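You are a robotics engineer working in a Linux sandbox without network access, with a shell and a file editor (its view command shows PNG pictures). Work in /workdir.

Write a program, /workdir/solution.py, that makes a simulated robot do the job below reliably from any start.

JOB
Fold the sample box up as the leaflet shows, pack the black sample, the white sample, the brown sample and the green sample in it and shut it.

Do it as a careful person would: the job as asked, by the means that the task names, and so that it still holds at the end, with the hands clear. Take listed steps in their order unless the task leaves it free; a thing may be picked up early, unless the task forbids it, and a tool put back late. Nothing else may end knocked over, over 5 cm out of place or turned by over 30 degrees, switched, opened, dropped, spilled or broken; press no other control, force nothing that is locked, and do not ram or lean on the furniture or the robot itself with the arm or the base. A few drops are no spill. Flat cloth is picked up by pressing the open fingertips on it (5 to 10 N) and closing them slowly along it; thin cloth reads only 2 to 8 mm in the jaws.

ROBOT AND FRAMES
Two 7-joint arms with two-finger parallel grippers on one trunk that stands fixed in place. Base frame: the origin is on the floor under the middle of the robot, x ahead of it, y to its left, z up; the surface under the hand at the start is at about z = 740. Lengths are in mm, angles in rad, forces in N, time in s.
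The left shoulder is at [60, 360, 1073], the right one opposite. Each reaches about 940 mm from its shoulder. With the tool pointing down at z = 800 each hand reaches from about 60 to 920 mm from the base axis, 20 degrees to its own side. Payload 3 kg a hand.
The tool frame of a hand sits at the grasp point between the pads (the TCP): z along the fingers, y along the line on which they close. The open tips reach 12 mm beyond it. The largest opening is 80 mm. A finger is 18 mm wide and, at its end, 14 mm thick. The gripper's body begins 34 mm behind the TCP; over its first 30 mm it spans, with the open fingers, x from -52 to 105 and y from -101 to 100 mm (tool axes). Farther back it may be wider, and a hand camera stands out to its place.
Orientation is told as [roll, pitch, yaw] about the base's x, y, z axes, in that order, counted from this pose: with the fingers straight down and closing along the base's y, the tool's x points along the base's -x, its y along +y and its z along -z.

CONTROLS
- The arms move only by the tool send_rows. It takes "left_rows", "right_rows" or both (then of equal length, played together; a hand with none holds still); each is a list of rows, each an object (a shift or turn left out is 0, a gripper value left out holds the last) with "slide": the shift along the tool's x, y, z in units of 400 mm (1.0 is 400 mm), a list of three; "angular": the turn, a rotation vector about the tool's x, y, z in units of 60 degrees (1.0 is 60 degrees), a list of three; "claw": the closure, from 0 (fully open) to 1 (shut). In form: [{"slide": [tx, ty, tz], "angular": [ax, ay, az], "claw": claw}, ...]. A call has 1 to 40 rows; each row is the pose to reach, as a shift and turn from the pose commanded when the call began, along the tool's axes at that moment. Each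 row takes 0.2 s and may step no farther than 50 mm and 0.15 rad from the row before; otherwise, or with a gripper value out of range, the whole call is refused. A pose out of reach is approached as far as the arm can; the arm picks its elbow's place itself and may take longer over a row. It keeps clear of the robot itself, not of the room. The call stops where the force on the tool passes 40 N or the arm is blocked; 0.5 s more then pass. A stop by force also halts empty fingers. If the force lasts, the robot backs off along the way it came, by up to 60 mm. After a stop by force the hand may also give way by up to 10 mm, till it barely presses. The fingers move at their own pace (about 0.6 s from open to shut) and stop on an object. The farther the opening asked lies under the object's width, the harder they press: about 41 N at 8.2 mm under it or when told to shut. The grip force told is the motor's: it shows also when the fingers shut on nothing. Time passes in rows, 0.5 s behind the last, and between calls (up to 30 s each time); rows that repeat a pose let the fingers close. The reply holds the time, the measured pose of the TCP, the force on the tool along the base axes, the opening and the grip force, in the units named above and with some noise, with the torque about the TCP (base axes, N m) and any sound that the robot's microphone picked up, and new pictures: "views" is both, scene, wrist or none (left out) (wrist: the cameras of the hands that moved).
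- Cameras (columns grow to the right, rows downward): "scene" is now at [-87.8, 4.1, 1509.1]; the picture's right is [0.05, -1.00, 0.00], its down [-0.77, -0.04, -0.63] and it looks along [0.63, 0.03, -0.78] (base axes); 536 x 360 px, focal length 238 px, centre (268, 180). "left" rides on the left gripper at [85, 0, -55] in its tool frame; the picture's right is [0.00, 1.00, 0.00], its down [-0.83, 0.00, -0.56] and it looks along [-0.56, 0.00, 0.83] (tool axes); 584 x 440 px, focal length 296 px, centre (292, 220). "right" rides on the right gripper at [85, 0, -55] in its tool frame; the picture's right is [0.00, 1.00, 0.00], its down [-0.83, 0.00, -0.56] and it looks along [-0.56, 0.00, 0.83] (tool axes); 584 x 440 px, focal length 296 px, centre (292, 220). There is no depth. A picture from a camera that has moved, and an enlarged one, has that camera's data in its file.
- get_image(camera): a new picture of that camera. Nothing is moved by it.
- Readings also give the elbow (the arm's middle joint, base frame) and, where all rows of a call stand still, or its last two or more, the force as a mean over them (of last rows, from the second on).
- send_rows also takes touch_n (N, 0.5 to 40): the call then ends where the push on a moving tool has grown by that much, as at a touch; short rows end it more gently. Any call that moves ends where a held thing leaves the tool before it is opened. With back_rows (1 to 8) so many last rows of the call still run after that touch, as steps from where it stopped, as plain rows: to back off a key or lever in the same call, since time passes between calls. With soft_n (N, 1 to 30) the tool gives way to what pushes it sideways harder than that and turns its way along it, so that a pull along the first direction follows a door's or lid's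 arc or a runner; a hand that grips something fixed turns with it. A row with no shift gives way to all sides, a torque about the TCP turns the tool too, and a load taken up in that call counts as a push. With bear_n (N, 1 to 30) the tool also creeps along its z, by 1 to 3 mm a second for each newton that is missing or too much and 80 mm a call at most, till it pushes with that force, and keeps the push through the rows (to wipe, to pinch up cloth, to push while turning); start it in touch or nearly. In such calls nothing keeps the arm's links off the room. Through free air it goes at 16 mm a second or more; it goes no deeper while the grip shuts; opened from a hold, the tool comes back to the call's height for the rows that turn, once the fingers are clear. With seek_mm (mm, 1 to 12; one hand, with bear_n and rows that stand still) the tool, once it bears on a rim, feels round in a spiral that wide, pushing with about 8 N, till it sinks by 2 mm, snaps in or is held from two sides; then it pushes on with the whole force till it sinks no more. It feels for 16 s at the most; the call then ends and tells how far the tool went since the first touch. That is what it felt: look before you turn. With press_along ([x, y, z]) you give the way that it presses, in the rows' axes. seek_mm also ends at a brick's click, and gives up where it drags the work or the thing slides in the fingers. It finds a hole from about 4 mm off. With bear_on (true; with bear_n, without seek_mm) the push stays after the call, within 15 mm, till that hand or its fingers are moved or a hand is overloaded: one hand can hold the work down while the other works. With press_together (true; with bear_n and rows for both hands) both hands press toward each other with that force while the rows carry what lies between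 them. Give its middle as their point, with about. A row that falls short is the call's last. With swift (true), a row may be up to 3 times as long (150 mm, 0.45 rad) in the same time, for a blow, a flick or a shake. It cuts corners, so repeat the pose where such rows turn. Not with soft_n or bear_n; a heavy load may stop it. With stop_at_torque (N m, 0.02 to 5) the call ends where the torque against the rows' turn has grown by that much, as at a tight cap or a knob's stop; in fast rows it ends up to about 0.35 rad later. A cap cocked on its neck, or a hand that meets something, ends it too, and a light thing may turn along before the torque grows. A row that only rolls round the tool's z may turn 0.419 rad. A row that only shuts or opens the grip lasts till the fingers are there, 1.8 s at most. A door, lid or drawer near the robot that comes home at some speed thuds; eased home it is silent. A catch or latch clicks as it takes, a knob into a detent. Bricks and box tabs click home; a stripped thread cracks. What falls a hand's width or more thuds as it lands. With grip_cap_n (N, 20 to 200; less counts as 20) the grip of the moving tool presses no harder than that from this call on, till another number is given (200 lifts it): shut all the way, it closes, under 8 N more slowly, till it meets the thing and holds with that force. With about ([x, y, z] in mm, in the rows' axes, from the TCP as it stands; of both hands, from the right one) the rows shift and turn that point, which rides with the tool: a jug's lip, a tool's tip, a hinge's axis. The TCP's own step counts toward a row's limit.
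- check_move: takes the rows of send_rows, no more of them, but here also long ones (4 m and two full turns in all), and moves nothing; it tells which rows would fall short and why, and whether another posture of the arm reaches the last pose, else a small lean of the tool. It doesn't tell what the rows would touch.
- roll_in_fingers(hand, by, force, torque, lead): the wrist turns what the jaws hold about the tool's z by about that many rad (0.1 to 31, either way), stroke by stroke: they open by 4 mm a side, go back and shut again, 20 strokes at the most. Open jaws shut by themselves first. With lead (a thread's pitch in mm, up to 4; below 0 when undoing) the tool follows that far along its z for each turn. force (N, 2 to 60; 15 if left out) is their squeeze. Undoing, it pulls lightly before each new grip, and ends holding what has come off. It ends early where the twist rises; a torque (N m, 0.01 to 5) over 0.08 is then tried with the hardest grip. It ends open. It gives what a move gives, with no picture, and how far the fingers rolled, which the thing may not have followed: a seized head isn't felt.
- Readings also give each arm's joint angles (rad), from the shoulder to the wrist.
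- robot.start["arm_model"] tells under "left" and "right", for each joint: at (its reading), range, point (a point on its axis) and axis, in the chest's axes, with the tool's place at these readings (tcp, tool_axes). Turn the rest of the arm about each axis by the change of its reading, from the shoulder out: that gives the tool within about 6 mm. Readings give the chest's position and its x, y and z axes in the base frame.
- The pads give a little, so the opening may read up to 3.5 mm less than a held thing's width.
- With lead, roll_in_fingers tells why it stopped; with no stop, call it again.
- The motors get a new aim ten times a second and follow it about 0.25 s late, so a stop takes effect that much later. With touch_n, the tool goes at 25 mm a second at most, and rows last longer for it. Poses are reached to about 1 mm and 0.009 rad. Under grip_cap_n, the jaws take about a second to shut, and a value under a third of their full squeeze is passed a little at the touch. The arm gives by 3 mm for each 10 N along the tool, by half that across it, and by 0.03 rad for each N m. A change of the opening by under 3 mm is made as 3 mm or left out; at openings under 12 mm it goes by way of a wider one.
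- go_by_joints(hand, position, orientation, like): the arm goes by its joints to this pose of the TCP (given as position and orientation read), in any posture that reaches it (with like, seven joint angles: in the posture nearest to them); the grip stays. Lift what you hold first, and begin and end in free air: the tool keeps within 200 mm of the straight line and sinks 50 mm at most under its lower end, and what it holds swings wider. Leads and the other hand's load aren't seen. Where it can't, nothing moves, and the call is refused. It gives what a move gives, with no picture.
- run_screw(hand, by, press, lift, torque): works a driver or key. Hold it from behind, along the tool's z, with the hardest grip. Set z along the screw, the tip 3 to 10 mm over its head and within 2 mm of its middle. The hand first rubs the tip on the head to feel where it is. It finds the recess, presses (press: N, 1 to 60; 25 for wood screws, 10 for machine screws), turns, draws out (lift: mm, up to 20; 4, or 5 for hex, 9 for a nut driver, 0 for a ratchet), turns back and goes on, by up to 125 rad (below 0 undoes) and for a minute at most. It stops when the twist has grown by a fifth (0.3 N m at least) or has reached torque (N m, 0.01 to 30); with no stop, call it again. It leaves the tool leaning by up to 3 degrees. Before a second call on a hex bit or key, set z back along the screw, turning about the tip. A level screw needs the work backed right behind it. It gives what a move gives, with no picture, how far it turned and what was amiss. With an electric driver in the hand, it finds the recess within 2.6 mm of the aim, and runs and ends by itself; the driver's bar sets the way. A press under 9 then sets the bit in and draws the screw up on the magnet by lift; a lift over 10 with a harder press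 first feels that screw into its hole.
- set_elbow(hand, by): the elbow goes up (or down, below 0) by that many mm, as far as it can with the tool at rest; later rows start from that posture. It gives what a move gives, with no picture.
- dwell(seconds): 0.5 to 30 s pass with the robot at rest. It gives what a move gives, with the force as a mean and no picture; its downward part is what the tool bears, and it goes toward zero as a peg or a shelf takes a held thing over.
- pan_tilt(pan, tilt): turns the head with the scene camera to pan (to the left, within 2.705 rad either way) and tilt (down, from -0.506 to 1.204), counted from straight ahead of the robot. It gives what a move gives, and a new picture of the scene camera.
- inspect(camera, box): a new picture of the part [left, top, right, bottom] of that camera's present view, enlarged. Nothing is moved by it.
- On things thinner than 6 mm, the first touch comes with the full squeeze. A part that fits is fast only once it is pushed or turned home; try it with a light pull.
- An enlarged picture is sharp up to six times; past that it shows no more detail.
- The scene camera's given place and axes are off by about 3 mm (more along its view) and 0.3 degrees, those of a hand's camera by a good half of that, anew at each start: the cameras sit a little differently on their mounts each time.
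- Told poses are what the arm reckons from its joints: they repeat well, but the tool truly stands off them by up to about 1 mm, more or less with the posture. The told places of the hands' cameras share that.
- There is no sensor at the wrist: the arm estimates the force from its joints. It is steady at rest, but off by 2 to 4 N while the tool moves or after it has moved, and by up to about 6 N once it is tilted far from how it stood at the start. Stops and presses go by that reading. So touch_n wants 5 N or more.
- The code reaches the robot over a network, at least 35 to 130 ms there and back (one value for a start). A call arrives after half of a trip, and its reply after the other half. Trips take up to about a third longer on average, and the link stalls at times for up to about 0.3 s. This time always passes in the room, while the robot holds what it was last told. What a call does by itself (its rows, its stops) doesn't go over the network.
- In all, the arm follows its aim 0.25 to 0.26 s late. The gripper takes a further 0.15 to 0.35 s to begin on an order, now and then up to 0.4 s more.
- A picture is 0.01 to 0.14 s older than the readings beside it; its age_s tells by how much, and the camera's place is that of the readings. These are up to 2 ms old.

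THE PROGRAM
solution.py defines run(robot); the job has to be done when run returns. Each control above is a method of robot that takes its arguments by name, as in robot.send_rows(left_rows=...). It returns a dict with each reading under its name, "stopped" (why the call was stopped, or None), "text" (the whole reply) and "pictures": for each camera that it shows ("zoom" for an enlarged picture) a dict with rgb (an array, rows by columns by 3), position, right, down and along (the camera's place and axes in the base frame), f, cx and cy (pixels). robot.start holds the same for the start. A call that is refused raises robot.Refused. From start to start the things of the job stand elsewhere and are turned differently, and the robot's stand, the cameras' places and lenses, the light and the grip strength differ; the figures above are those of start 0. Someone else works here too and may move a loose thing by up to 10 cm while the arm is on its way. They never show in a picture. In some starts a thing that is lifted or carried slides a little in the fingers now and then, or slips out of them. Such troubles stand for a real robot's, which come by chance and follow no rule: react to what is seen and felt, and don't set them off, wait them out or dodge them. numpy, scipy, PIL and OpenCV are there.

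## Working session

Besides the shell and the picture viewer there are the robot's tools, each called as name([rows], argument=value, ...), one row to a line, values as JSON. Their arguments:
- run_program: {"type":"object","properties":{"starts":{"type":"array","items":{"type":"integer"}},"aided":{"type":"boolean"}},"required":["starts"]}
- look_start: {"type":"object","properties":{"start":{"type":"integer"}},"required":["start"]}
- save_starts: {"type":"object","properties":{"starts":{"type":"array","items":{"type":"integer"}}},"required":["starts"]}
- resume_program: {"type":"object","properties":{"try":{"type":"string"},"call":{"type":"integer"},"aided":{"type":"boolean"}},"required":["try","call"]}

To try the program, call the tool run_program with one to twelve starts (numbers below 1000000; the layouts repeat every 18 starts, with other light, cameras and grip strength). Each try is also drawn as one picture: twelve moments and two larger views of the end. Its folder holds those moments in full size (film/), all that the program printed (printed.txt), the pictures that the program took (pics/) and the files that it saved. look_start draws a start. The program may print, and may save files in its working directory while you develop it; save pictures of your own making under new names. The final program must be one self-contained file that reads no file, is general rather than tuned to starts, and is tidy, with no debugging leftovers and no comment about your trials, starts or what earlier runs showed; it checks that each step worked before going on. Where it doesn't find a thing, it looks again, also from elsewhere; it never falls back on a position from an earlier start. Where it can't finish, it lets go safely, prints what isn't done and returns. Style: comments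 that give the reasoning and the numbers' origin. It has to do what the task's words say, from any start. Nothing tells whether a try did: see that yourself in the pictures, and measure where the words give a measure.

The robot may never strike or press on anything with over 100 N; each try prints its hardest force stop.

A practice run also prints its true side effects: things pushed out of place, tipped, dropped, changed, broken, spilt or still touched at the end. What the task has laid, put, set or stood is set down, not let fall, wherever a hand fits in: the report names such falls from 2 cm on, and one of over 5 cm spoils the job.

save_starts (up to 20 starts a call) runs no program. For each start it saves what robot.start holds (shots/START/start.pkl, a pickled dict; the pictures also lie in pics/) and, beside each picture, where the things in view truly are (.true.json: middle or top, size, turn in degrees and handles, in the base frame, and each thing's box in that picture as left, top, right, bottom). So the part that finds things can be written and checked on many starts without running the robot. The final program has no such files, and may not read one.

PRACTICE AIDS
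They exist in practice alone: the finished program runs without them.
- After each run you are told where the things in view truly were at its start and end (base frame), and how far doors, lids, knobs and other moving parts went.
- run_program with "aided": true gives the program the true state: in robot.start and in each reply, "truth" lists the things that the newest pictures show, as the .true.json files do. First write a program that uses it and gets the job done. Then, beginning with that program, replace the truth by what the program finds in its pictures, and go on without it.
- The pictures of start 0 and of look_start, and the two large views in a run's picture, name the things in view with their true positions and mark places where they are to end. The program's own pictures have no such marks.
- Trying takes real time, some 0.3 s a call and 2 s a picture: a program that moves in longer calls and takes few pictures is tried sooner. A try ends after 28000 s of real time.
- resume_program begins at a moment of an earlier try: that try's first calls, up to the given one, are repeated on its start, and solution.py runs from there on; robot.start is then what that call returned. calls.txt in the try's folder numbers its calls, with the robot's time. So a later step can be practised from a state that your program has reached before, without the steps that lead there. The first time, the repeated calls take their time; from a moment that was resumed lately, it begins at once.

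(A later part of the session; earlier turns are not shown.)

```bash
cd /workdir/fin; sed -n 1,470p f6_job.py
```

```text
# --------------------------------------------------------------------------- the job

ALL_STEPS = ("left side", "right side", "right ears", "left ears", "front wall", "flap",
             "right wing", "left wing", *(f"{colour} sample" for colour in COLOURS), "lid")


class Eyes:
    """Takes the pictures and keeps track of the box and of what stands about it."""

    def __init__(self, robot, arms):
        self.robot, self.arms = robot, arms
        self.errors = {camera: np.zeros(6) for camera in ("scene", "left", "right")}
        self.head = self.wood = self.box = None
        self.angles = dict.fromkeys(PANELS, 0.0)
        self.around = Surroundings()

    def as_view(self, reply, key, camera):
        return View(reply["pictures"][key], camera, self.errors[camera], limb_spheres(self.arms))

    def turn_head(self, pan, tilt):
        self.head = self.as_view(self.robot.pan_tilt(pan=pan, tilt=tilt), "scene", "scene")

    def from_hand(self, side):
        return self.as_view(self.robot.get_image(camera=NAME[side]), NAME[side], NAME[side])

    def zoom(self, points):
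        pixels = np.clip(self.head.project(np.asarray(points, float)), 0, self.head.size)
        part = [*pixels.min(0).tolist(), *pixels.max(0).tolist()]
        if min(part[2] - part[0], part[3] - part[1]) < 10:
            raise Trouble("what is looked for lies outside the head camera's view")
        return self.as_view(self.robot.inspect(camera="scene", box=part), "zoom", "scene")

    def overview(self):
        corners = grid((190, 1000), (-450, 750), [TABLE])
        return self.zoom(np.vstack([corners, (900, 300, TABLE + LEAFLET[2])]))

    def box_views(self, box, hands=()):
        marks = folded_marks(self.angles)[0][::10]
        near = marks[:, None] + grid((-30, 30), (-30, 30), (0, 30))
        return [self.zoom(box.to_base(near.reshape(-1, 3)))] + [self.from_hand(s) for s in hands]

    def look(self, hands=(), scan=(), loose=(), within=(0, 140, 400)):
        """Find the box near its last place, else farther about.  The panels in `scan` are sought
        at every angle, those in `loose` near their last."""
        for reach in within:
            box, angles = self.box, dict(self.angles)
            if reach:
                box = search_box(self.overview(), box, angles,
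                                 places_around(box.place, reach, 14, reach / 3, 6))
            views = self.box_views(box, hands)
            box = fit_box(views, box, angles, reaches=(10, 6, 4))[0]
            for name in scan:
                family = [name, *(child for child in children(name) if child not in scan)]
                angles[name] = scan_angle(views, box, angles, name, family)
            box, angles, share = fit_box(views, box, angles, [*scan, *loose], reaches=(5, 3, 2.5, 2.5))
            if share > 0.62:
                self.box, self.angles = box, angles
                return views
        raise Trouble("the box is not to be seen in the shape that it should have")

    def lid_print(self, view, lid):
        """The fine pattern of the print on the lid's front half, were the lid at this angle."""
        points = [(u, *lid_point(90, lid, along, -CARD / 2))
                  for along in range(70, 150) for u in span(90, 2)]
        light = view.read(view.logs[..., 1], self.box.to_base(points)).reshape(80, -1)
        return np.nan_to_num(light[2:] - light[:-2])

    def find_blank(self):
        view = self.overview()
        anywhere = grid(np.arange(260, 860, 16), np.arange(-400, 600, 16), np.arange(-180, 180, 6))
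        self.box = search_box(view, Frame(520, 100, -90), self.angles, anywhere)
        self.look()
        self.around.edge = find_table_edge(view, self.box.origin[0] - 60)
        table = self.around.edge.to_base(grid(np.arange(30, 550, 10), span(500, 10), [0]))
        self.wood = np.nanmedian(view.read(view.logs, table), 0)

    def look_around(self, colours):
        """Find the leaflet, the board and those samples that are not yet packed."""
        view, around = self.overview(), self.around
        places = (places_around(around.leaflet.place, 130, 13, 20, 5) if around.leaflet else
                  grid(np.arange(450, 1100, 16), np.arange(-600, 900, 16), span(45, 5) - 90))
        leaflet, score = find_leaflet(view, places)
        if score > 0.15:
            around.leaflet = leaflet
        maps = colour_maps(view, self.wood)
        if len(colours) > 2:
            places = (places_around(around.board.place, 130, 13, 32, 8) if around.board else
                      grid(np.arange(280, 920, 16), np.arange(-600, 600, 16), np.arange(-180, 180, 8)))
            board, score = find_board(view, maps, colours, places)
            if score > 0.55:
                around.board = board
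        if not around.leaflet or not around.board:
            raise Trouble("the leaflet or the sample board is not to be seen")
        around.samples = {}
        close = colours and self.zoom(around.board.to_base(grid((-90, 90), (-190, 190), [20])))
        for colour in colours:
            slot = around.board.to_base((0, (COLOURS.index(colour) - 1.5) * SAMPLE_PITCH, 0))
            sample = self.sample_in(close, colour, Frame(*slot[:2], around.board.yaw), 20)
            if not sample:
                rough = self.sample_in(view, colour, Frame(600, 0, 0), 500, least=0)
                sample = rough and self.close_look_at(colour, rough)
            if sample:
                around.samples[colour] = sample

    def ground_under(self, points):
        """The height of what a sample would lie on there: the board, the card or the table.  Its
        middle cannot be closer to the board than half its width without lying on it."""
        on_board = np.abs(self.around.board.to_own(points)[..., :2]) < BOARD[:2] / 2 + 10
        on_card = np.abs(self.box.to_own(points)[..., :2] - (0, 98)) < (100, 180)
        on_table = self.around.edge.to_own(points)[..., 0] > 10
        return np.select([on_board.all(-1), on_card.all(-1), on_table], [BOARD[2], CARD, 0], np.nan)

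    def sample_in(self, view, colour, near, reach, least=0.5):
        """The sample within this reach, or None.  One picture does not tell how high it lies, so
        a find counts only if there is something of the supposed height under it."""
        likeness = colour_maps(view, self.wood)[colour]
        places = places_around(near.place, reach, 10, 60, 60)
        grounds = self.ground_under(places * (1, 1, 0) + TABLE * UP)
        found = [find_sample(view, likeness, height, places[grounds == height])
                 for height in (BOARD[2], CARD, 0) if height in grounds]
        found = [(sample, score) for sample, score in found if score > least
                 and self.ground_under(sample.origin) == sample.origin[2] - TABLE]
        return max(found, key=lambda one: one[1])[0] if found else None

    def close_look_at(self, colour, near):
        view = self.zoom(near.to_base(grid((-110, 110), (-110, 110), [10])))
        return self.sample_in(view, colour, near, 30)


class Job:
    # Parked hands leave the table in view of the head, and the elbows stand out so that the
    # wrists can pass each other.  The posture is the same for both (mirrored) arms.
    PARK = {side: Pose(vec(400, -560 * side, TABLE + 190), pointing_down(60 * side), 0)
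            for side in SIDES}
    POSTURE = (-2.46, 0.63, 1.85, 2.67, -0.83, 0.87, -0.98)

    def __init__(self, robot):
        self.robot, self.arms = robot, Arms(robot)
        self.eyes = Eyes(robot, self.arms)
        self.finished = set()
        self.elbows = {}
        self.busy_with = None

    # ----------------------------------------------------------------- moving about the box

    def go(self, side, poses, **options):
        return self.go_both({side: poses}, **options)

    def go_both(self, ways, **options):
        return self.arms.move({side: [self.eyes.box.pose(pose) for pose in way]
                               for side, way in ways.items()}, **options)

    def go_freely(self, side, poses, step=5, newtons=12, **options):
        if self.go(side, poses, step=step, touch_n=newtons, **options):
            raise Trouble(f"the {NAME[side]} hand met something on its way")

    def where(self, side):
        return self.eyes.box.to_own(self.arms.pose(side).point)

    def lag(self, side):
        return self.arms.lag(side) @ self.eyes.box.axes

    def way_out(self, side, pose):
        """From the parking place to a pose.  The hand swings round its arm's base, which keeps it
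        off the robot's body, and then goes outward; it swings farther first if that takes it past
        the leaflet with more room."""
        base, park = shoulder(side), self.PARK[side]
        radius, start = polar(park.point - base)
        yaws = hand_yaw(side, park.axes), hand_yaw(side, pose.axes)
        ways = []
        for extra in (0, 8, 16, 24):
            end = polar(pose.point - base)[1] + side * extra
            way = [Pose(vec(*base[:2] + radius * ray(start + share * (end - start)),
                            park.point[2] + share / 2 * (pose.point[2] - park.point[2])),
                        pointing_down(np.interp(share, (0, 1), yaws)), pose.gap)
                   for share in (1 / 3, 2 / 3, 1)]
            leg = [hand_spheres(pose._replace(point=point - TABLE * UP))
                   for point in np.linspace(way[-1].point, pose.point, 12)]
            room = self.eyes.around.gap(np.vstack(leg), np.zeros((1, 3)))[0]
            ways.append((min(room, AMPLE) - extra / 8, way + [pose]))
        return max(ways, key=lambda one: one[0])[1]

    def ways_out(self, poses):
        """The ways of one hand or both.  The one that has to reach farther goes ahead, unless the
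        hands then come closer on the way than they are at its end."""
        ways = {side: self.way_out(side, pose) for side, pose in poses.items()}
        if len(ways) == 1:
            return ways
        enough = min(hands_apart(*poses.values()) - 2, AMPLE)

        def room(plan):
            rows = cut_up(self.PARK, plan, 30, 0.2)
            return min(enough, *map(hands_apart, rows[LEFT], rows[RIGHT]))

        order = sorted(ways, key=lambda side: polar(poses[side].point - shoulder(side))[0])
        return max((in_step({**ways, late: [self.PARK[late]] * wait + ways[late]})
                    for wait in (1, 2, 4) for late in order), key=room)

    def lift(self, side, height=HOVER):
        point, axes, _ = self.arms.aim[side]
        if point[2] < TABLE + height - 5:
            self.arms.move({side: [Pose(vec(*point[:2], TABLE + height), axes)]}, step=20)

    def park(self):
        self.arms.ease_off()
        try:
            self.withdraw(SIDES)
        except Trouble:
            # One arm may be in the other's way: whichever can leave goes first.
            for side in SIDES:
                with contextlib.suppress(Trouble):
                    self.withdraw([side])
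            self.withdraw(SIDES)

    def withdraw(self, sides):
        out = [side for side in sides
               if np.linalg.norm(self.arms.aim[side].point - self.PARK[side].point) > 20]
        for side in out:
            self.lift(side)
        if out:
            ways = self.ways_out({side: self.arms.aim[side] for side in out})
            self.arms.move({side: way[-2::-1] + [self.PARK[side]] for side, way in ways.items()})
        # The elbows wander with every round trip.
        for side in out:
            if np.linalg.norm(self.arms.reading(side, "elbow") - self.elbows[side]) > 35:
                self.take_posture(side)

    def take_posture(self, side):
        """The robot finds no way to this posture from some poses, so others are tried too."""
        for x, y, z, yaw in ((400, 560, 190, 60), (450, 480, 300, 30), (380, 420, 330, 80), (0,) * 4):
            try:
                self.arms.by_joints(side, self.PARK[side].point, 60 * side, self.POSTURE)
                break
            except self.robot.Refused:
                if not x:
                    raise
                self.arms.move({side: [Pose(vec(x, -side * y, TABLE + z), pointing_down(side * yaw))]})
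        self.elbows[side] = self.arms.reading(side, "elbow")

    def come(self, poses):
        """Bring the hands from parking to above these poses, and see that the box is still there."""
        box = self.eyes.box
        self.arms.move(self.ways_out({side: box.pose(raised(pose)) for side, pose in poses.items()}))
        self.eyes.look(hands=poses)
        if self.eyes.box.distance(box) > 10:
            raise Trouble("the box has been moved")

    def lower(self, side, pose):
        """Go over a pose and down to it, feeling the way from the walls' height on."""
        self.lift(side, 70)
        self.go(side, [raised(pose, 70), raised(pose, 62)], step=30)
        self.go_freely(side, [pose])

    def pin(self, side, pose):
        """Hold the card down, hard enough that it does not slide while a crease is bent."""
        self.lower(side, pose)
        # The arm may stand 3 mm off what it was told, and pressing has to begin in touch.
        idle, depth = self.arms.force(side)[2], self.where(side)[2] - (TIP + CARD - 2)
        for _ in range(4):
            self.go(side, [pose._replace(point=pose.point - depth * UP)], step=1.2)
            if self.arms.force(side)[2] - idle > 4:
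                return self.arms.bear(side, 28)
            depth += 1.5
        raise Trouble("the card was not felt under the fingers")

    # ----------------------------------------------------------------- getting ready

    def get_ready(self):
        self.arms.move({side: [Pose(vec(440, -340 * side, TABLE + 280), pointing_down(60 * side), 0)]
                        for side in SIDES})
        for side in SIDES:
            self.take_posture(side)
        for pan, tilt in ((0.15, 0.87), (0.3, 0.8), (-0.1, 0.95)):
            self.eyes.turn_head(pan, tilt)
            try:
                self.eyes.find_blank()
                self.eyes.look_around(COLOURS)
                break
            except Trouble as trouble:
                print("Looking again:", trouble)
        else:
            raise Trouble("the things of the job were not found")
        for _ in range(3):
            if self.calibrate():
                return
        raise Trouble("the cameras do not agree on where the box is")

    def calibrate(self):
        """Each hand looks at the flat blank twice, turned far in between.  The error of its
        camera's mount turns along while the blank does not, which tells the two apart; the head
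        camera is then matched to the blank."""
        eyes = self.eyes
        box, views = eyes.box, []
        for side in SIDES:
            for yaw in (-10 * side, 130 * side):
                pose = self.viewpoint(side, yaw)
                self.arms.move({side: self.way_out(side, pose) if yaw * side < 0 else [pose]}, hold=2)
                views.append(eyes.from_hand(side))
            self.park()
        views += eyes.look()
        if eyes.box.distance(box) > 3:
            eyes.look_around(COLOURS)
            return False
        eyes.box, _, share = fit_box(views, eyes.box, eyes.angles, cameras=list(eyes.errors),
                                     reaches=(12, 8, 5, 3, 2.5, 2.5))
        return share > 0.7

    def viewpoint(self, side, yaw):
        """Over the floor, as low as the leaflet lets the hand turn there."""
        middle = self.eyes.box.origin
        turning = grid(middle[:1], middle[1:2], np.arange(0, 360, 20))
        for height in (140, 200, 260, 310):
            spheres = hand_spheres(Pose(height * UP, FINGERS_DOWN))
            if self.eyes.around.gap(spheres, turning).min() > 2 * AMPLE:
                break
        return Pose(middle + height * UP, pointing_down(yaw), 0)

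    # ----------------------------------------------------------------- the order of work

    def steps_left(self):
        """For each step that is still to do, the ways to do it, the preferred one first."""
        flat = [side for side in SIDES if f"{NAME[side]} side" not in self.finished]
        sides = [self.side_step(side, side, v) for v in (-15, -45, 20) for side in flat]
        if len(flat) == 2:
            # The flat blank offers no hold, so one side must go up however the blank is turned,
            # by the hand that is nearer to it.
            nearer = -1 if sin(self.eyes.box.yaw) > 0 else 1
            sides = [self.side_step(side, nearer * side, v)._replace(yaws=ANY_YAW)
                     for v in (-15, -45, 20) for side in flat]
        steps = [sides, [self.ears_step(RIGHT)], [self.ears_step(LEFT)],
                 [self.front_step(RIGHT), self.front_step(LEFT)],
                 [self.flap_step(RIGHT), self.flap_step(LEFT)],
                 [self.wing_step(RIGHT)], [self.wing_step(LEFT)],
                 [self.pack_step(colour) for colour in self.unpacked()[:1]], [self.shut_step()]]
        return [choices for choices in steps if choices and choices[0].name not in self.finished]

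    def unpacked(self):
        return [colour for colour in COLOURS if f"{colour} sample" not in self.finished]

    def do(self):
        failures = Counter()
        while self.steps_left():
            name = self.steps_left()[0][0].name
            try:
                self.park()
                # A step that broke off has left its panels at some angle.
                self.eyes.look(scan=self.busy_with.bends if self.busy_with else ())
                self.eyes.look_around(self.unpacked())
                self.busy_with = self.make_room()
                self.busy_with.work()
                self.finished.add(self.busy_with.name)
                self.busy_with = None
            except (Trouble, self.robot.Refused) as trouble:
                failures[name] += 1
                print(f"Trouble with the {name}: {trouble}")
                if failures[name] > 4:
                    raise Trouble(f"the {name} failed five times") from trouble
                if isinstance(trouble, OutOfReach) and self.busy_with:
                    self.eyes.around.strike_off(self.busy_with, self.eyes.box)
                self.let_go()
        self.park()

    def let_go(self):
        """Free the hands after a step that broke off."""
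        with contextlib.suppress(Trouble):
            self.arms.ease_off()
        for side in SIDES:
            with contextlib.suppress(Trouble):
                if self.holds_sample(side):
                    self.set_down(side, self.arms.aim[side], TABLE + GRIP_HEIGHT - 3, 62)
                elif 1 < self.arms.opening(side) < 25:
                    self.arms.move({side: [self.arms.aim[side]._replace(gap=30)]}, hold=2)

    # ----------------------------------------------------------------- sliding the box

    def make_room(self):
        """Slide the box until the next step has room, and return that step."""
        eyes = self.eyes
        for wanted in (ENOUGH, ENOUGH, ENOUGH - SLIP, 0, -np.inf):
            steps = self.steps_left()
            if len(self.unpacked()) < len(COLOURS):
                wanted = min(wanted, -SLIP)
            step = self.vet(steps[0], eyes.box)
            if self.room_at(step, eyes.box) >= wanted or not self.slide(steps):
                break
            self.park()
            eyes.look(loose=self.standing_sides())
        if self.room_at(step, eyes.box) < -ENOUGH:
            raise Trouble("there is no room for the hands")
        return step

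    def room_at(self, step, box):
        return self.eyes.around.room_for(step, box.place[None])[0]

    def vet(self, choices, box):
        """The best way to do a step with the box there."""
        while True:
            step = max(choices, key=lambda one: min(self.room_at(one, box), AMPLE))
            if self.room_at(step, box) < 1 - SLIP or all(self.arms_manage(part, box)
                                                         for part in (step, step.then) if part):
                return step
            self.eyes.around.strike_off(step, box)

    def arms_manage(self, step, box):
        """Ask the robot if the parked arms can do a step there, even with each 5 mm closer."""
        hands = {side: [box.pose(pose) for pose in poses] for side, poses in step.hands.items()}
        if len(hands) == 2:
            across = (hands[RIGHT][-1].point - hands[LEFT][-1].point) * (1, 1, 0)
            across *= 5 / np.linalg.norm(across)
            hands = {side: [pose._replace(point=pose.point - side * across) for pose in poses]
                     for side, poses in hands.items()}
        ways = self.ways_out({side: raised(poses[0], TABLE + HOVER) for side, poses in hands.items()})
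        return self.arms.can_follow(in_step({side: ways[side] + hands[side] for side in hands}))

    def standing_sides(self):
        return [f"{NAME[side]} side" for side in SIDES if self.eyes.angles[f"{NAME[side]} side"] > 60]

    def slide(self, steps):
        """Pinch a standing side and slide the box to a better place, if there is one."""
        eyes, pinches = self.eyes, []
        for own, side, v in itertools.product((1, -1), SIDES, (10, -35)):
            wall = f"{NAME[side]} side"
            if wall in self.standing_sides():
                u = 101.3 + 30 * math.tan(math.radians(90 - eyes.angles[wall]))
                grip = Pose(vec(side * u, v, 32), tool_axes((0, -1, 0)), 30)
                pinches.append(Step(wall, None, {own * side: [grip]}, yaws=ANY_YAW))
        pinches = [pinch for pinch in pinches if self.room_at(pinch, eyes.box) > SLIP]
        for _ in range(5):
            plan = pinches and eyes.around.plan_slide(eyes.box, eyes.angles, steps, pinches)
            if not plan:
                return False
            (pinch, way), struck = plan, len(eyes.around.awkward)
            self.vet(steps[0], Frame(*way[-1]))
            if len(eyes.around.awkward) == struck:
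                break
        self.busy_with = pinch
        (hand, (grip,)), = pinch.hands.items()
        self.drag(hand, grip, way)
        return True

    def drag(self, hand, grip, way):
        self.come({hand: grip})
        self.lower(hand, grip)
        self.go(hand, [grip._replace(gap=0)], hold=2, grip_cap_n=20)
        self.arms.move({hand: [Frame(*place).pose(grip._replace(gap=None)) for place in way]},
                       step=14, turn=0.07)
        self.eyes.box = Frame(*way[-1])
        self.go(hand, [grip], hold=2, grip_cap_n=200)

    # ----------------------------------------------------------------- single creases

    def crease_step(self, name, worker, rim, pin, peak, seconds, aim, leeway):
        """Card bent to `peak` and held for some seconds keeps about 0.62 of the bend beyond its
        first 10 degrees.  It is to rest at `aim`, and is bent again while it lacks over `leeway`."""
        def work():
            self.come({worker: rim.at(rim.length - 20, 8), -worker: pin})
            self.pin(-worker, pin)
            bend_to = peak
            for _ in range(3):
                if self.eyes.angles[name] < 12:
                    self.raise_rim(worker, rim)
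                else:
                    self.lower(worker, rim.at(rim.length + 7, 4))
                self.bend(worker, rim, bend_to, seconds)
                # The hand's camera, 145 up, is to see the panel aslant, not edge on.
                self.go(worker, [rim.at(145 / math.tan(math.radians(90 if aim < 75 else 63)) - FINGER,
                                        HOVER - TIP)])
                self.eyes.angles[name] = aim
```

```bash
cd /workdir/fin; sed -n 470,900p f6_job.py
```

```text
                self.eyes.angles[name] = aim
                self.eyes.look(hands=[worker], scan=[name], loose=children(name))
                lack = aim - self.eyes.angles[name]
                if lack <= leeway:
                    return
                if lack < 15:
                    bend_to = min(bend_to + lack / 0.62, 172)
            if lack > 2 * leeway:
                raise Trouble(f"it stands at {self.eyes.angles[name]:.0f} degrees")

        rests = [tuple(pin.point), tuple(rim.at(rim.length - 20, 0).point)]
        return Step(name, work, {worker: rim.extremes(), -worker: [pin]}, rests, [name])

    def side_step(self, side, worker, v):
        # Roughly upright will do; bent much farther, the side would crease its ears backward.
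        rim = Rim((side * 101.3, v), (side, 0), 42, (0, -1, 0))
        return self.crease_step(f"{NAME[side]} side", worker, rim,
                                pin_pose(-side * 78, 20, (-side, 0, 0)), 146, 10, 85, 16)

    def flap_step(self, worker):
        # Past square, so that it clears the front wall when the lid comes down.
        rim = Rim((worker * 50, 277.3), (0, 1), 35.2, (worker, 0, 0))
        return self.crease_step("flap", worker, rim,
                                pin_pose(-worker * 70, 170, (-worker, 0, 0)), 168, 20, 102, 4)

    def wing_step(self, side):
        # Well short of square: only the wings' spring against the sides keeps the lid shut.
        rim = Rim((side * 97.3, 185), (side, 0), 35.2, (0, -1, 0))
        return self.crease_step(f"{NAME[side]} wing", side, rim,
                                pin_pose(-side * 78, 240, (-side, 0, 0)), 102, 4, 57, 9)

    def seat(self, side, rim, newtons):
        """Feel the card's top, then press the fingertip against the cut edge from the side, a
        hair above the table.  Corrects the rim; returns the reach and height that were asked, or
        None if there is no edge."""
        length = rim.length

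        def felt():
            return rim.of(self.where(side))

        self.lower(side, rim.at(length - 20, 7))
        self.go(side, [rim.at(length - 20, 1)], step=1)
        rim.hinge[2] += felt()[1] - CARD
        height = 1.2
        self.go(side, [rim.at(length - 20, 7), rim.at(length + 10, 7), rim.at(length + 10, 3),
                       rim.at(length + 8, height)], step=12)
        for reach in (length + 5, length + 2):
            height += 0.7 * (0.9 - felt()[1])
            self.go(side, [rim.at(reach, height)])
        height += 0.7 * (0.9 - felt()[1])
        idle, reach = self.arms.force(side), length - 2.5
        for _ in range(5):
            self.go(side, [rim.at(reach, height)], step=3, hold=1)
            push = (self.arms.force(side) - idle) @ self.eyes.box.axes @ rim.out
            if push > newtons - 1.5:
                break
            reach -= min(2.5, (newtons - push) / 3)     # the arm gives 1 mm for 3 N
        if push < 3:
            return None
        shift = felt()[0] - length
        rim.hinge += shift * rim.out
        return reach - shift, height

    def raise_rim(self, side, rim):
        """No finger gets under flat card, but friction on the cut edge carries it up along its
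        arc.  Let down from 42 degrees it stays some 10 mm up, and the fingertip goes below it."""
        seated = self.seat(side, rim, 8.5)
        if not seated:
            raise Trouble("the card's edge was not felt")
        (reach, height), length = seated, rim.length

        def on_arc(angle, radius):
            return rim.at(*(radius * ray(angle) + (0, height - 0.7)))

        self.go(side, [on_arc(angle, reach) for angle in range(6, 43, 6)], step=5)
        self.go(side, [on_arc(32, reach + 1), on_arc(22, length + 0.5), on_arc(14, length + 3),
                       rim.at(length + 6, 8), rim.at(length + 6, 3)], step=8)
        rim.hinge += 0.5 * rim.out

    def bend(self, side, rim, peak, seconds):
        length = rim.length
        way = [rim.at((length - np.interp(angle, (16, 50), (2.5, 0))) * cos(angle),
                      max(3, length * sin(angle) - 7)) for angle in range(16, 73, 7)]
        way += [rim.on_back(angle) for angle in np.linspace(90, peak, 7)]
        self.go(side, way, step=5)
        # The crease's spring holds the hand a few mm short.
        self.go(side, [way[-1]._replace(point=way[-1].point + self.lag(side))])
        self.arms.wait(seconds)
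        self.go(side, [rim.on_back(angle) for angle in np.linspace(peak, 60, 6)]
                + [rim.at(length, length - 9), rim.at(length, 60)], step=14)

    # ----------------------------------------------------------------- ears

    def ears_step(self, side):
        wall = f"{NAME[side]} side"
        ears = {1: f"{NAME[side]} back ear", -1: f"{NAME[side]} front ear"}
        pin = pin_pose(-side * 80, 10, (-side, 0, 0))
        outward = tool_axes((side, 0, 0))

        def look():
            self.lift(side)
            self.go(side, [Pose(vec(side * 110, 0, 130), outward)])
            self.eyes.look(hands=[side], scan=[wall, *ears.values()])

        def work():
            self.come({side: ear_pose(side, 1, -22), -side: pin})
            self.pin(-side, pin)
            peaks = dict.fromkeys(ears, 156)
            for _ in range(3):
                # An ear under 81 degrees would stop the wall that rises behind it.
                lacking = [end for end in ears if self.eyes.angles[ears[end]] < 82]
                for end in lacking:
                    self.bend_ear(side, end, min(self.eyes.angles[ears[end]], -8) - 14, peaks[end])
                    self.eyes.angles[ears[end]] = 88
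                    peaks[end] += 5
                if lacking:
                    look()
                if self.eyes.angles[wall] < 81:
                    self.right_up(side)
                    look()
                if min(self.eyes.angles[name] for name in (wall, *ears.values())) >= 81:
                    return
            if min(self.eyes.angles[name] for name in (wall, *ears.values())) < 75:
                raise Trouble("they do not stay in")

        poses = [ear_pose(side, end, angle) for end in ears for angle in (-22, 80, 160)]
        poses.append(Pose(vec(side * 135, -30, 45), outward))
        return Step(f"{NAME[side]} ears", work, {side: poses, -side: [pin]},
                    [tuple(pin.point), (side * 100, 0, 0)], [wall, *ears.values()])

    def bend_ear(self, side, end, start, peak):
        self.lower(side, ear_pose(side, end, start))
        self.go_freely(side, [ear_pose(side, end, angle) for angle in np.linspace(start, peak, 13)], 15)
        self.arms.wait(8)
        self.go(side, [ear_pose(side, end, angle) for angle in np.linspace(peak, 60, 5)], step=15)

    def right_up(self, side):
        """Bending the ears drags their side outward; push it back a little past upright."""
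        def pose(u):
            return Pose(vec(side * u, -30, 45), tool_axes((side, 0, 0)), 0)

        self.lower(side, pose(135))
        self.go(side, [pose(120), pose(108.5), pose(108.5), pose(122)], step=5)

    # ----------------------------------------------------------------- the double front wall

    def front_step(self, worker):
        # The fingers stay between the two tabs, which begin at 38.
        rim = Rim((worker * 24, -81.5), (0, -1), 90.8, (worker, 0, 0), 40)
        away = vec(-worker * sin(35), cos(35), 0)
        pin = pin_pose(-worker * 58, 42, away)
        # Once it need not press any more, the other hand leans away to let the wrist pass.
        guard = pin._replace(axes=tool_axes(away, -sin(7) * away - cos(7) * UP))

        def work():
            self.come({worker: rim.at(rim.length + 7, 8), -worker: pin})
            self.pin(-worker, pin)
            self.roll_front(worker, rim)
            self.lock_front(worker, rim, guard)

        poses = [rim.at(rim.length + 10, 1), rim.at(rim.length - 20, 1), rim.at(55, 48),
                 wall_pose(rim, (2.5, 26), 35, -20, 40), wall_pose(rim, (2.2, 21.5), 0, -18, 37),
                 wall_pose(rim, (2, 12), -8, -5, 10)]
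        # The pinning arm passes the working one only with the box turned toward it.
        return Step("front wall", work, {worker: poses, -worker: [pin] * 5 + [guard]},
                    [(worker * 24, -150, 0)], yaws=(-92, -60) if worker == RIGHT else (-120, -88))

    def raise_strip(self, side, rim):
        """Lift the strip of the three front panels by friction on its cut edge, as for a single
        panel.  As long as the edge rides on the finger, the jaws read a little narrower."""
        slack = self.arms.opening(side)
        for newtons in (9, 11, 13):
            seated = self.seat(side, rim, newtons)
            if not seated:
                # The edge is off the table already.
                return self.go(side, [rim.at(98, 4), rim.at(98, 8)], step=8)
            reach, height = seated

            def on_arc(angle, radius):
                return rim.at(*(radius * ray(angle) + (0, height - 0.7)))

            self.go_freely(side, [on_arc(angle, reach) for angle in range(3, 37, 3)], newtons=32)
            carried = self.arms.opening(side) < slack - 0.15
            self.go(side, [on_arc(angle, 87.6) for angle in (28, 20, 14)]
                    + [rim.at(98, 15), rim.at(98, 8)], step=8)
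            if carried:
                return
        raise Trouble("its edge slips off the finger")

    def roll_front(self, worker, rim):
        """Roll the front wall up and the inner wall over and down, with the open hand.  The back
        of the inner finger lifts and pushes; then the pad of the outer one stands against the
        front wall while the inner one rakes the inner wall down."""
        gap = rim.gap

        def pushing(where, lean=0):
            return wall_pose(rim, where, lean, FINGER + gap / 2, gap)

        def astride(where, lean, opening):
            return wall_pose(rim, where, lean, -opening / 2, opening)

        def push(poses, hold=0):
            # The stiffest card resists with 28 N.
            self.go_freely(worker, poses, newtons=32, hold=hold)

        def look(held, free):
            """The box creeps a few mm under each push, and the fingers must find it to 2.  The
            front wall's angles are those at which it is held now, and would rest if let go."""
            self.eyes.angles["front wall"], rim.hinge[:2] = held, hinge
            with contextlib.suppress(Trouble):
                self.eyes.look(hands=[-worker], within=[0])
            self.eyes.angles["front wall"] = free

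        hinge, begun = rim.hinge[:2].copy(), self.eyes.angles["front wall"]
        if begun:
            self.lower(worker, pushing((98, 8)))
        else:
            self.raise_strip(worker, rim)
            self.eyes.angles.update({"wall top": None, "inner wall": None})
            look(7, 7)
        # Pushed from below its raised edge, the strip buckles at the wall's top first: the finger
        # stays 5 to 10 under the arc about that crease, and then carries the bent strip over.
        way = [pushing(where) for where in ((93, 8), (87, 9), (83, 20), (76.5, 34), (69, 44),
                                            (61, 51), (52, 55.5), (42.5, 57.5))]
        way += [pushing(wall_end(wall, 72, 36), wall - 18) for wall in (26, 34, 42, 50)]
        if begun < 45:
            push(way + [pushing(wall_end(wall, 72, 35), 35) for wall in (58, 66, 73)])
            descent = ((8, 40), (5, 39), (2.5, 38), (2.5, 32), (2.5, 26))
        else:
            # Rolled once before, the strip curls away under the inner finger: the outer one pushes.
            push(way + [astride((45, 26), 35, gap), astride((10, 28), 35, gap)])
            descent = ((5, 30), (2.5, 30), (2.5, 26))
        look(74, 50)
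        # The wall top's crease has to take its whole bend first, or the tabs will hang too high.
        # It does so only while the finger presses within about 20 of it.
        push([astride(where, 35, 32) for where in descent])
        push([astride((2.2, 21), 30, 32)], 1)
        push([astride((2.2, 19.5), 20, 32), astride((2.2, 19.5), 10, 35), astride((2.2, 21.5), 0, 38)], 1)
        for opening, z in ((33, 16.8), (29, 13.5), (25, 12.2)):
            push([astride((2.2, z), 0, opening)], 2)

    def lock_front(self, worker, rim, guard):
        """Squeeze the two walls together till the tabs click into the floor.  The tabs drag on
        the floor, so the hand rocks to walk them along, and the other hand only keeps the floor
        from lifting."""
        floor = self.where(-worker)[2]
        self.arms.ease_off()
        self.go(-worker, [guard._replace(point=vec(*guard.point[:2], floor + 2))], step=4)
        clicks = self.arms.clicks

        def rock(lean):
            opening = self.arms.opening(worker)
            opening = max(opening - 2, 10) if opening > 12 else opening
            self.go(worker, [wall_pose(rim, (2, 12), lean, -opening / 2, 0)], turn=0.04, grip_cap_n=200)

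        for _ in range(8):
            for lean in (4, 8, 4, 0):
                rock(lean)
            if self.arms.opening(worker) < 2 * CARD:
                break
            if self.arms.opening(worker) < 12:
                for lean in (-4, -8, -4, 0):
                    rock(lean)
            if self.arms.clicks - clicks >= 2:
                break
        opening = self.arms.opening(worker)
        self.go(worker, [wall_pose(rim, (2, 12), 0, -opening / 2, 30)], hold=3)
        self.lift(worker, 110)
        if self.arms.clicks == clicks:
            raise Trouble("the tabs did not click")
        self.eyes.angles.update({"front wall": 90, "wall top": 80, "inner wall": 99,
                                 "left front ear": 90, "right front ear": 90})
        self.eyes.look(hands=[worker], loose=["left side", "right side", "front wall"])

    # ----------------------------------------------------------------- packing

    def pack_step(self, colour):
        # A full box is heavy to slide by one wall, so it is only packed where it can be shut too.
        return Step(f"{colour} sample", lambda: self.pack(colour),
                    {RIGHT: [slot_pose(other, 17) for other in COLOURS]}, then=self.shut_step())

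    def holds_sample(self, side):
        squeeze = self.arms.reading(side, "finger_force")
        return abs(self.arms.opening(side) - SAMPLE[1]) < 5 and squeeze > 8

    def pack(self, colour):
        grip = self.pick_up(colour)
        try:
            self.put_in(colour)
        except Trouble:
            if self.holds_sample(RIGHT):
                self.lift(RIGHT, CARRY)
                self.arms.move({RIGHT: [raised(grip, TABLE + CARRY)]}, step=30, holding=True)
                self.set_down(RIGHT, grip, grip.point[2] - 3, 62)
            raise

    def pick_up(self, colour):
        arms, sample = self.arms, self.eyes.around.samples.get(colour)
        for _ in range(4):
            if not sample:
                raise Trouble("it is not to be seen")
            # High enough for the head to see the sample under the hand.
            arms.move({RIGHT: [raised(grip_pose(colour, sample, 62), TABLE + 150)]})
            seen, sample = sample, self.eyes.close_look_at(colour, sample)
            if sample and np.linalg.norm(sample.origin - seen.origin) < 8:
                break
        else:
            raise Trouble("it does not lie still")
        grip = grip_pose(colour, sample, 62)
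        arms.move({RIGHT: [raised(grip, TABLE + 62)]}, step=30)
        if arms.move({RIGHT: [grip]}, step=5, touch_n=10):
            raise Trouble("the fingers met something beside it")
        arms.move({RIGHT: [grip._replace(gap=0)]}, hold=2, grip_cap_n=200)
        if not self.holds_sample(RIGHT):
            arms.move({RIGHT: [grip._replace(gap=70)]}, hold=2)
            raise Trouble("the fingers did not close on its sides")
        return grip._replace(gap=None)

    def put_in(self, colour):
        arms, eyes = self.arms, self.eyes
        arms.move({RIGHT: [raised(arms.aim[RIGHT], TABLE + CARRY)]}, step=15, holding=True)
        for _ in range(3):
            box = eyes.box
            self.go(RIGHT, [slot_pose(colour, CARRY)], step=30, holding=True)
            eyes.look()
            if eyes.box.distance(box) < 10:
                break
        # Down to just over the other samples, and on with the arm's lag taken out.
        if self.go(RIGHT, [slot_pose(colour, CARRY - 6), slot_pose(colour, 42)], step=5, touch_n=6,
                   holding=True) or not self.holds_sample(RIGHT):
            raise Trouble("it did not go down between the walls")
        slot = slot_pose(colour, 38)
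        slot = eyes.box.pose(slot._replace(point=slot.point + self.lag(RIGHT) * (1, 1, 0)))
        floor = TABLE + CARD + GRIP_HEIGHT
        arms.move({RIGHT: [slot, slot._replace(point=vec(*slot.point[:2], floor - 4))]}, step=4,
                  touch_n=6, holding=True)
        if arms.pose(RIGHT).point[2] > floor + 11 or not self.holds_sample(RIGHT):
            raise Trouble("it did not go down to the floor")
        self.finished.add(f"{colour} sample")
        arms.move({RIGHT: [arms.aim[RIGHT]._replace(gap=SAMPLE[1] + 4.5)]}, hold=2)

    def set_down(self, side, pose, lowest, gap):
        """Lower what the hand holds under this pose until it rests, and open the fingers."""
        down = Pose(vec(*pose.point[:2], lowest), pose.axes)
        self.arms.move({side: [down]}, step=4, touch_n=6, holding=True)
        self.arms.move({side: [self.arms.aim[side]._replace(gap=gap)]}, hold=2)

    # ----------------------------------------------------------------- shutting

    def shut_step(self):
        hands = {side: [wing_pose(side, *state) for state in
                        ((0, 0, 128), (20, 4, 94), (45, 9, 94), (87, 30, 94), (87, 60, 125))]
                 for side in SIDES}
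        hands[LEFT] += [aside_pose(LEFT), lid_top_pose(50), lid_top_pose(90)]
        hands[RIGHT].append(aside_pose(RIGHT))
        return Step("lid", self.shut, hands, FLOOR_CORNERS, ["back wall", "lid"])

    def carry(self, states, **options):
        return self.go_both({side: [wing_pose(side, *state) for state in states] for side in SIDES},
                            **options)

    def shut(self):
        angles = self.eyes.angles
        # After a try that failed, the wings may be in already.
        if angles["back wall"] + angles["lid"] < 160:
            self.swing_lid(angles["back wall"], angles["lid"])
        else:
            self.come({side: aside_pose(side) for side in SIDES})
        self.press_lid()
        self.check_lid()

    def swing_lid(self, wall, lid):
        """Both hands squeeze the wings in and carry the lid over by them, so that the wings go
        down inside the sides.  The back wall rises first; the lid's own crease follows by a fifth."""
        wide = 107 + 35 * cos(min(self.eyes.angles[f"{NAME[side]} wing"] for side in SIDES))
        beside = {side: wing_pose(side, wall, lid, wide) for side in SIDES}
        self.come(beside)
        self.go_both({side: [raised(pose, 62)] for side, pose in beside.items()}, step=30)
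        if self.carry([(wall, lid, wide)], step=5, touch_n=12):
            raise Trouble("a hand met something beside the wings")
        self.carry([(wall, lid, 94)], step=4)
        upright, over = (85, max(lid, 17), 94), (87, max(lid, 48), 94)
        self.carry([*np.linspace((wall, lid, 94), upright, 20)[1:], *np.linspace(upright, over, 7)[1:]],
                   step=10)
        if self.carry(np.linspace(over, (87, 78, 94), 7)[1:], step=8, touch_n=10):
            raise Trouble("a wing did not go in")
        self.carry([(87, 78, 96), (87, 76, 110), (87, 60, 125)], step=6)
        self.go_both({side: [aside_pose(side)] for side in SIDES})

    def press_lid(self):
        self.go(LEFT, [lid_top_pose(50)])
        self.go(LEFT, [lid_top_pose(60), lid_top_pose(72)], step=5)
        self.go(LEFT, [lid_top_pose(81), lid_top_pose(90), lid_top_pose(92)], step=5, touch_n=10)
        if self.where(LEFT)[2] > lid_top_pose(87).point[2]:
            # The flap stands on the front wall: ease off and push it in.
            self.go(LEFT, [lid_top_pose(72)], step=5)
            self.go(RIGHT, [flap_push_pose(-130, 100), flap_push_pose(-100, 64)])
            self.go(RIGHT, [flap_push_pose(-69, 64)], step=5, touch_n=8)
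            self.go(LEFT, [lid_top_pose(81)], step=5, touch_n=10)
            self.go(RIGHT, [flap_push_pose(-100, 80), flap_push_pose(-130, 110)])
            self.go(LEFT, [lid_top_pose(90), lid_top_pose(92)], step=5, touch_n=12)
            if self.where(LEFT)[2] > lid_top_pose(87).point[2]:
                raise Trouble("it does not go down")
        self.arms.wait(10)      # the creases lose some of their spring

    def check_lid(self):
        """The finger has felt the lid down.  It has stayed so if its print does not move."""
        held, = self.eyes.box_views(self.eyes.box)
        self.lift(LEFT, 130)
        self.arms.wait(5)
        free, = self.eyes.box_views(self.eyes.box)
        pattern = self.eyes.lid_print(held, 90)
        if max(range(92, 60, -1), key=lambda lid: np.vdot(pattern, self.eyes.lid_print(free, lid))) < 85:
            raise Trouble("it does not stay shut")


def run(robot):
    job = Job(robot)
    try:
        job.get_ready()
        job.do()
    except (Trouble, robot.Refused) as trouble:
        left = [name for name in ALL_STEPS if name not in job.finished]
        print(f"Stopped: {trouble}.  Not done: {', '.join(left)}.")
        try:
            job.let_go()
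            job.park()
        except (Trouble, robot.Refused) as further:
            print("The hands could not be parked:", further)
```

```bash
cd /workdir/fin; cat ed.py; cat xs/reach.py; cat t10.py; grep -l "has been moved" /workdir/runs/*/log.txt; grep -h "lie still" /workdir/runs/*/log.txt | head; ls /workdir/runs/069_start49; cat /workdir/runs/069_start49/printed.txt | tail -20
```

```text
def sub(f,a,b,n=1):
    s=open(f).read(); assert s.count(a)>=1,(f,a)
    if n==1: assert s.count(a)==1,(f,a,s.count(a))
    open(f,'w').write(s.replace(a,b))
def between(f,a,b,new):
    s=open(f).read(); i=s.index(a); j=s.index(b,i); open(f,'w').write(s[:i]+new+s[j:])
C,M,V,P,O,J='f1_core.py f2_model.py f3_vision.py f4_plan.py f5_poses.py f6_job.py'.split()
def CUSTOM(job,P):
    A=job.arms
    for x,y in ((820,-106),(832,-106),(845,-106),(860,-106),(880,-106),(860,-250),(880,-250),(800,0),(820,0)):
        row=[]
        for lean in (0,6,12):
            way=vec(x-60,y+360,0); way/=np.linalg.norm(way)
            ax=turned(np.cross(way,UP),lean)@pointing_down(86)
            row.append(''.join('Y' if A.can_follow({RIGHT:[Pose(vec(x,y,TABLE+z),ax)]}) else '-' for z in (26,60,100,150)))
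        L('REACH',x,y,'%.0f'%np.hypot(x-60,y+360),row)
    for c,s in job.eyes.around.samples.items():
        for z in (110,80):
            try: A.move({RIGHT:[raised(grip_pose(c,s,62),TABLE+z)]},hold=1)
            except Trouble as e: L(e)
            job.eyes.from_hand(RIGHT); L('PIC',P.np,c,z,[(t['centre'],t['yaw']) for t in P.samples])
    job.park()
from off import *
import re
rows=[]
def search(v,wood,c,near,h,reach):
    return find_sample(v,colour_maps(v,wood)[c],h,places_around(near,reach,7,90,15))
t=time.time()
for R in sorted(glob.glob('/workdir/runs/069_start*')):
    log=open(R+'/log.txt').read().split('\n'); A=[(i,l) for i,l in enumerate(log) if 'AROUND' in l]; d=state(R); wood=np.array(d['wood']); out=[]
    # on the board
    i,l=A[3]; p=int(re.search(r'p(\d+)',l).group(1)); v=view(R,p,d)
    ref={k:vec(*map(float,x.split(','))) for k,x in re.findall(r'(bl|wh|br|gr)\(([^)]*)\)',l)}
    out.append(re.search(r'\) (\([0-9,]*\)) cpu',l).group(1))
    for c in COLOURS:
        if c[:2] in ref:
            f,s=search(v,wood,c,ref[c[:2]],12,60); e=f.place-ref[c[:2]]; out.append('%s %.2f (%.0f,%.0f,%.0f)'%(c[:2],s,e[0],e[1],wrap(e[2],0,180)))
    # in the box
    K=[i for i,l in enumerate(log) if l.startswith('STEP') and ' lid' in l]
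    if K:
        l=[l for l in log[:K[0]] if 'LOOK' in l][-1]; p=int(re.search(r' p(\d+)',l).group(1)); dd=state(R,int(re.search(r'#(\d+)',log[K[0]]).group(1))); box=Frame(*map(float,re.search(r'\) \(([^)]*)\) err',l).group(1).split(',')))
        v=view(R,p,d); out.append('| box')
        for c in COLOURS:
            f,s=search(v,wood,c,box.place,3,110); e=box.to_own(f.origin)[:2]-SLOTS[c]; out.append('%s %.2f (%.0f,%.0f,%.0f)'%(c[:2],s,e[0],e[1],wrap(f.yaw-box.yaw,0,180)))
    # empty box
    K=[i for i,l in enumerate(log) if l.startswith('STEP') and 'black' in l]
    if K:
        l=[l for l in log[:K[0]] if 'LOOK' in l][-1]; p=int(re.search(r' p(\d+)',l).group(1)); box=Frame(*map(float,re.search(r'\) \(([^)]*)\) err',l).group(1).split(',')))
        v=view(R,p,d); out.append('| empty')
        for c in COLOURS:
            f,s=search(v,wood,c,box.place,3,90); out.append('%.2f'%s)
    print(R[-2:],' '.join(out))
print(time.time()-t)
R='/workdir/runs/069_start49'; d=state(R,349); v=view(R,95,d); box=Frame(393.3,32.4,-77)
for h in (0,3,12):
    f,s=search(v,np.array(d['wood']),'white',box.place,h,220); print(h,box.to_own(f.origin),wrap(f.yaw-box.yaw,0,180),s)
calls.txt
film
film.png
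joints.txt
log.txt
pics
printed.txt
solution.py
state_130.json
state_160.json
state_212.json
state_24.json
state_260.json
state_294.json
state_329.json
state_348.json
state_367.json
state_381.json
state_401.json
state_407.json
state_58.json
state_92.json
Trouble with the white sample: stopped in row 7 (right hand): the held thing left the tool; the commanded pose is now the measured one
Trouble with the white sample: the left hand met something on its way
Trouble with the white sample: it is not to be seen
Trouble with the white sample: it is not to be seen
Trouble with the white sample: it is not to be seen
```

```bash
cd /workdir/runs; for r in 069_start*; do echo $r $(grep AROUND $r/log.txt | python3 -c "
import sys,re,numpy as np
prev={}
for l in sys.stdin:
    cur={k:np.array(list(map(float,v.split(',')))) for k,v in re.findall(r'(leaflet|board|bl|wh|br|gr) ?\(([^)]*)\)',l)}
    for k in cur:
        if k in prev and np.hypot(*(cur[k]-prev[k])[:2])>9: print(l.split()[1],k,prev[k],'->',cur[k],end=' ; ')
    prev.update(cur)
"); done; grep -h "PRINT" 069_start*/log.txt | cut -c1-150 | sed 's/#[0-9]*//' | sort | uniq -c
```

```text
069_start38
069_start39
069_start40
069_start41
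069_start42
069_start43 p13 board [556. -68. 126.] -> [543. -72. 126.] ; p72 board [551. -76. 124.] -> [543. -68. 124.] ;
069_start44
069_start45 p21 gr [ 769. -183. -109.] -> [ 753. -177. -110.] ; p29 gr [ 753. -177. -110.] -> [ 769. -183. -109.] ; p37 gr [ 769. -183. -109.] -> [ 753. -178. -109.] ; p50 gr [ 753. -178. -109.] -> [ 769. -183. -109.] ; p62 gr [ 769. -183. -109.] -> [ 753. -178. -109.] ; p70 gr [ 753. -178. -109.] -> [ 769. -184. -110.] ; p101 gr [ 769. -183. -109.] -> [ 753. -178. -110.] ;
069_start46 p21 br [ 733. -91. -102.] -> [ 755. -95. -102.] ; p29 br [ 755. -95. -102.] -> [ 733. -91. -102.] ; p37 br [ 733. -91. -102.] -> [ 754. -95. -101.] ; p102 br [ 754. -95. -101.] -> [ 733. -91. -101.] ;
069_start47
069_start49 p13 leaflet [ 752. 460. -100.] -> [ 761. 462. -100.] ; p111 board [ 476. -196. 78.] -> [ 475. -234. 84.] ; p111 br [ 439. -190. 80.] -> [ 432. -224. 85.] ; p111 gr [ 364. -174. 86.] -> [ 356. -216. 91.] ; p115 board [ 475. -234. 84.] -> [ 471. -222. 88.] ;
069_start50 p13 board [ 560. -220. -96.] -> [ 564. -229. -94.] ; p13 br [ 584. -224. -96.] -> [ 602. -233. -96.] ; p21 br [ 602. -233. -96.] -> [ 585. -229. -97.] ; p37 br [ 585. -230. -96.] -> [ 602. -233. -94.] ; p45 br [ 602. -233. -94.] -> [ 585. -230. -96.] ; p70 br [ 585. -229. -97.] -> [ 601. -234. -98.] ;
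      5 PRINT  Trouble with the black sample: the box is not to be seen in the shape that it should have
      1 PRINT  Trouble with the flap: a hand cannot reach its place
      3 PRINT  Trouble with the front wall: the left hand met something on its way
      5 PRINT  Trouble with the front wall: the tabs did not click
      1 PRINT  Trouble with the green sample: a hand cannot reach its place
      9 PRINT  Trouble with the green sample: the fingers met something beside it
      3 PRINT  Trouble with the white sample: it is not to be seen
      1 PRINT  Trouble with the white sample: stopped in row 7 (right hand): the held thing left the tool; the commanded pose is now the measured one
      1 PRINT  Trouble with the white sample: the left hand met something on its way
      1 PRINT stopped the black sample failed five times
      1 PRINT stopped the front wall failed five times
      2 PRINT stopped the green sample failed five times
      1 PRINT stopped the white sample failed five times
```

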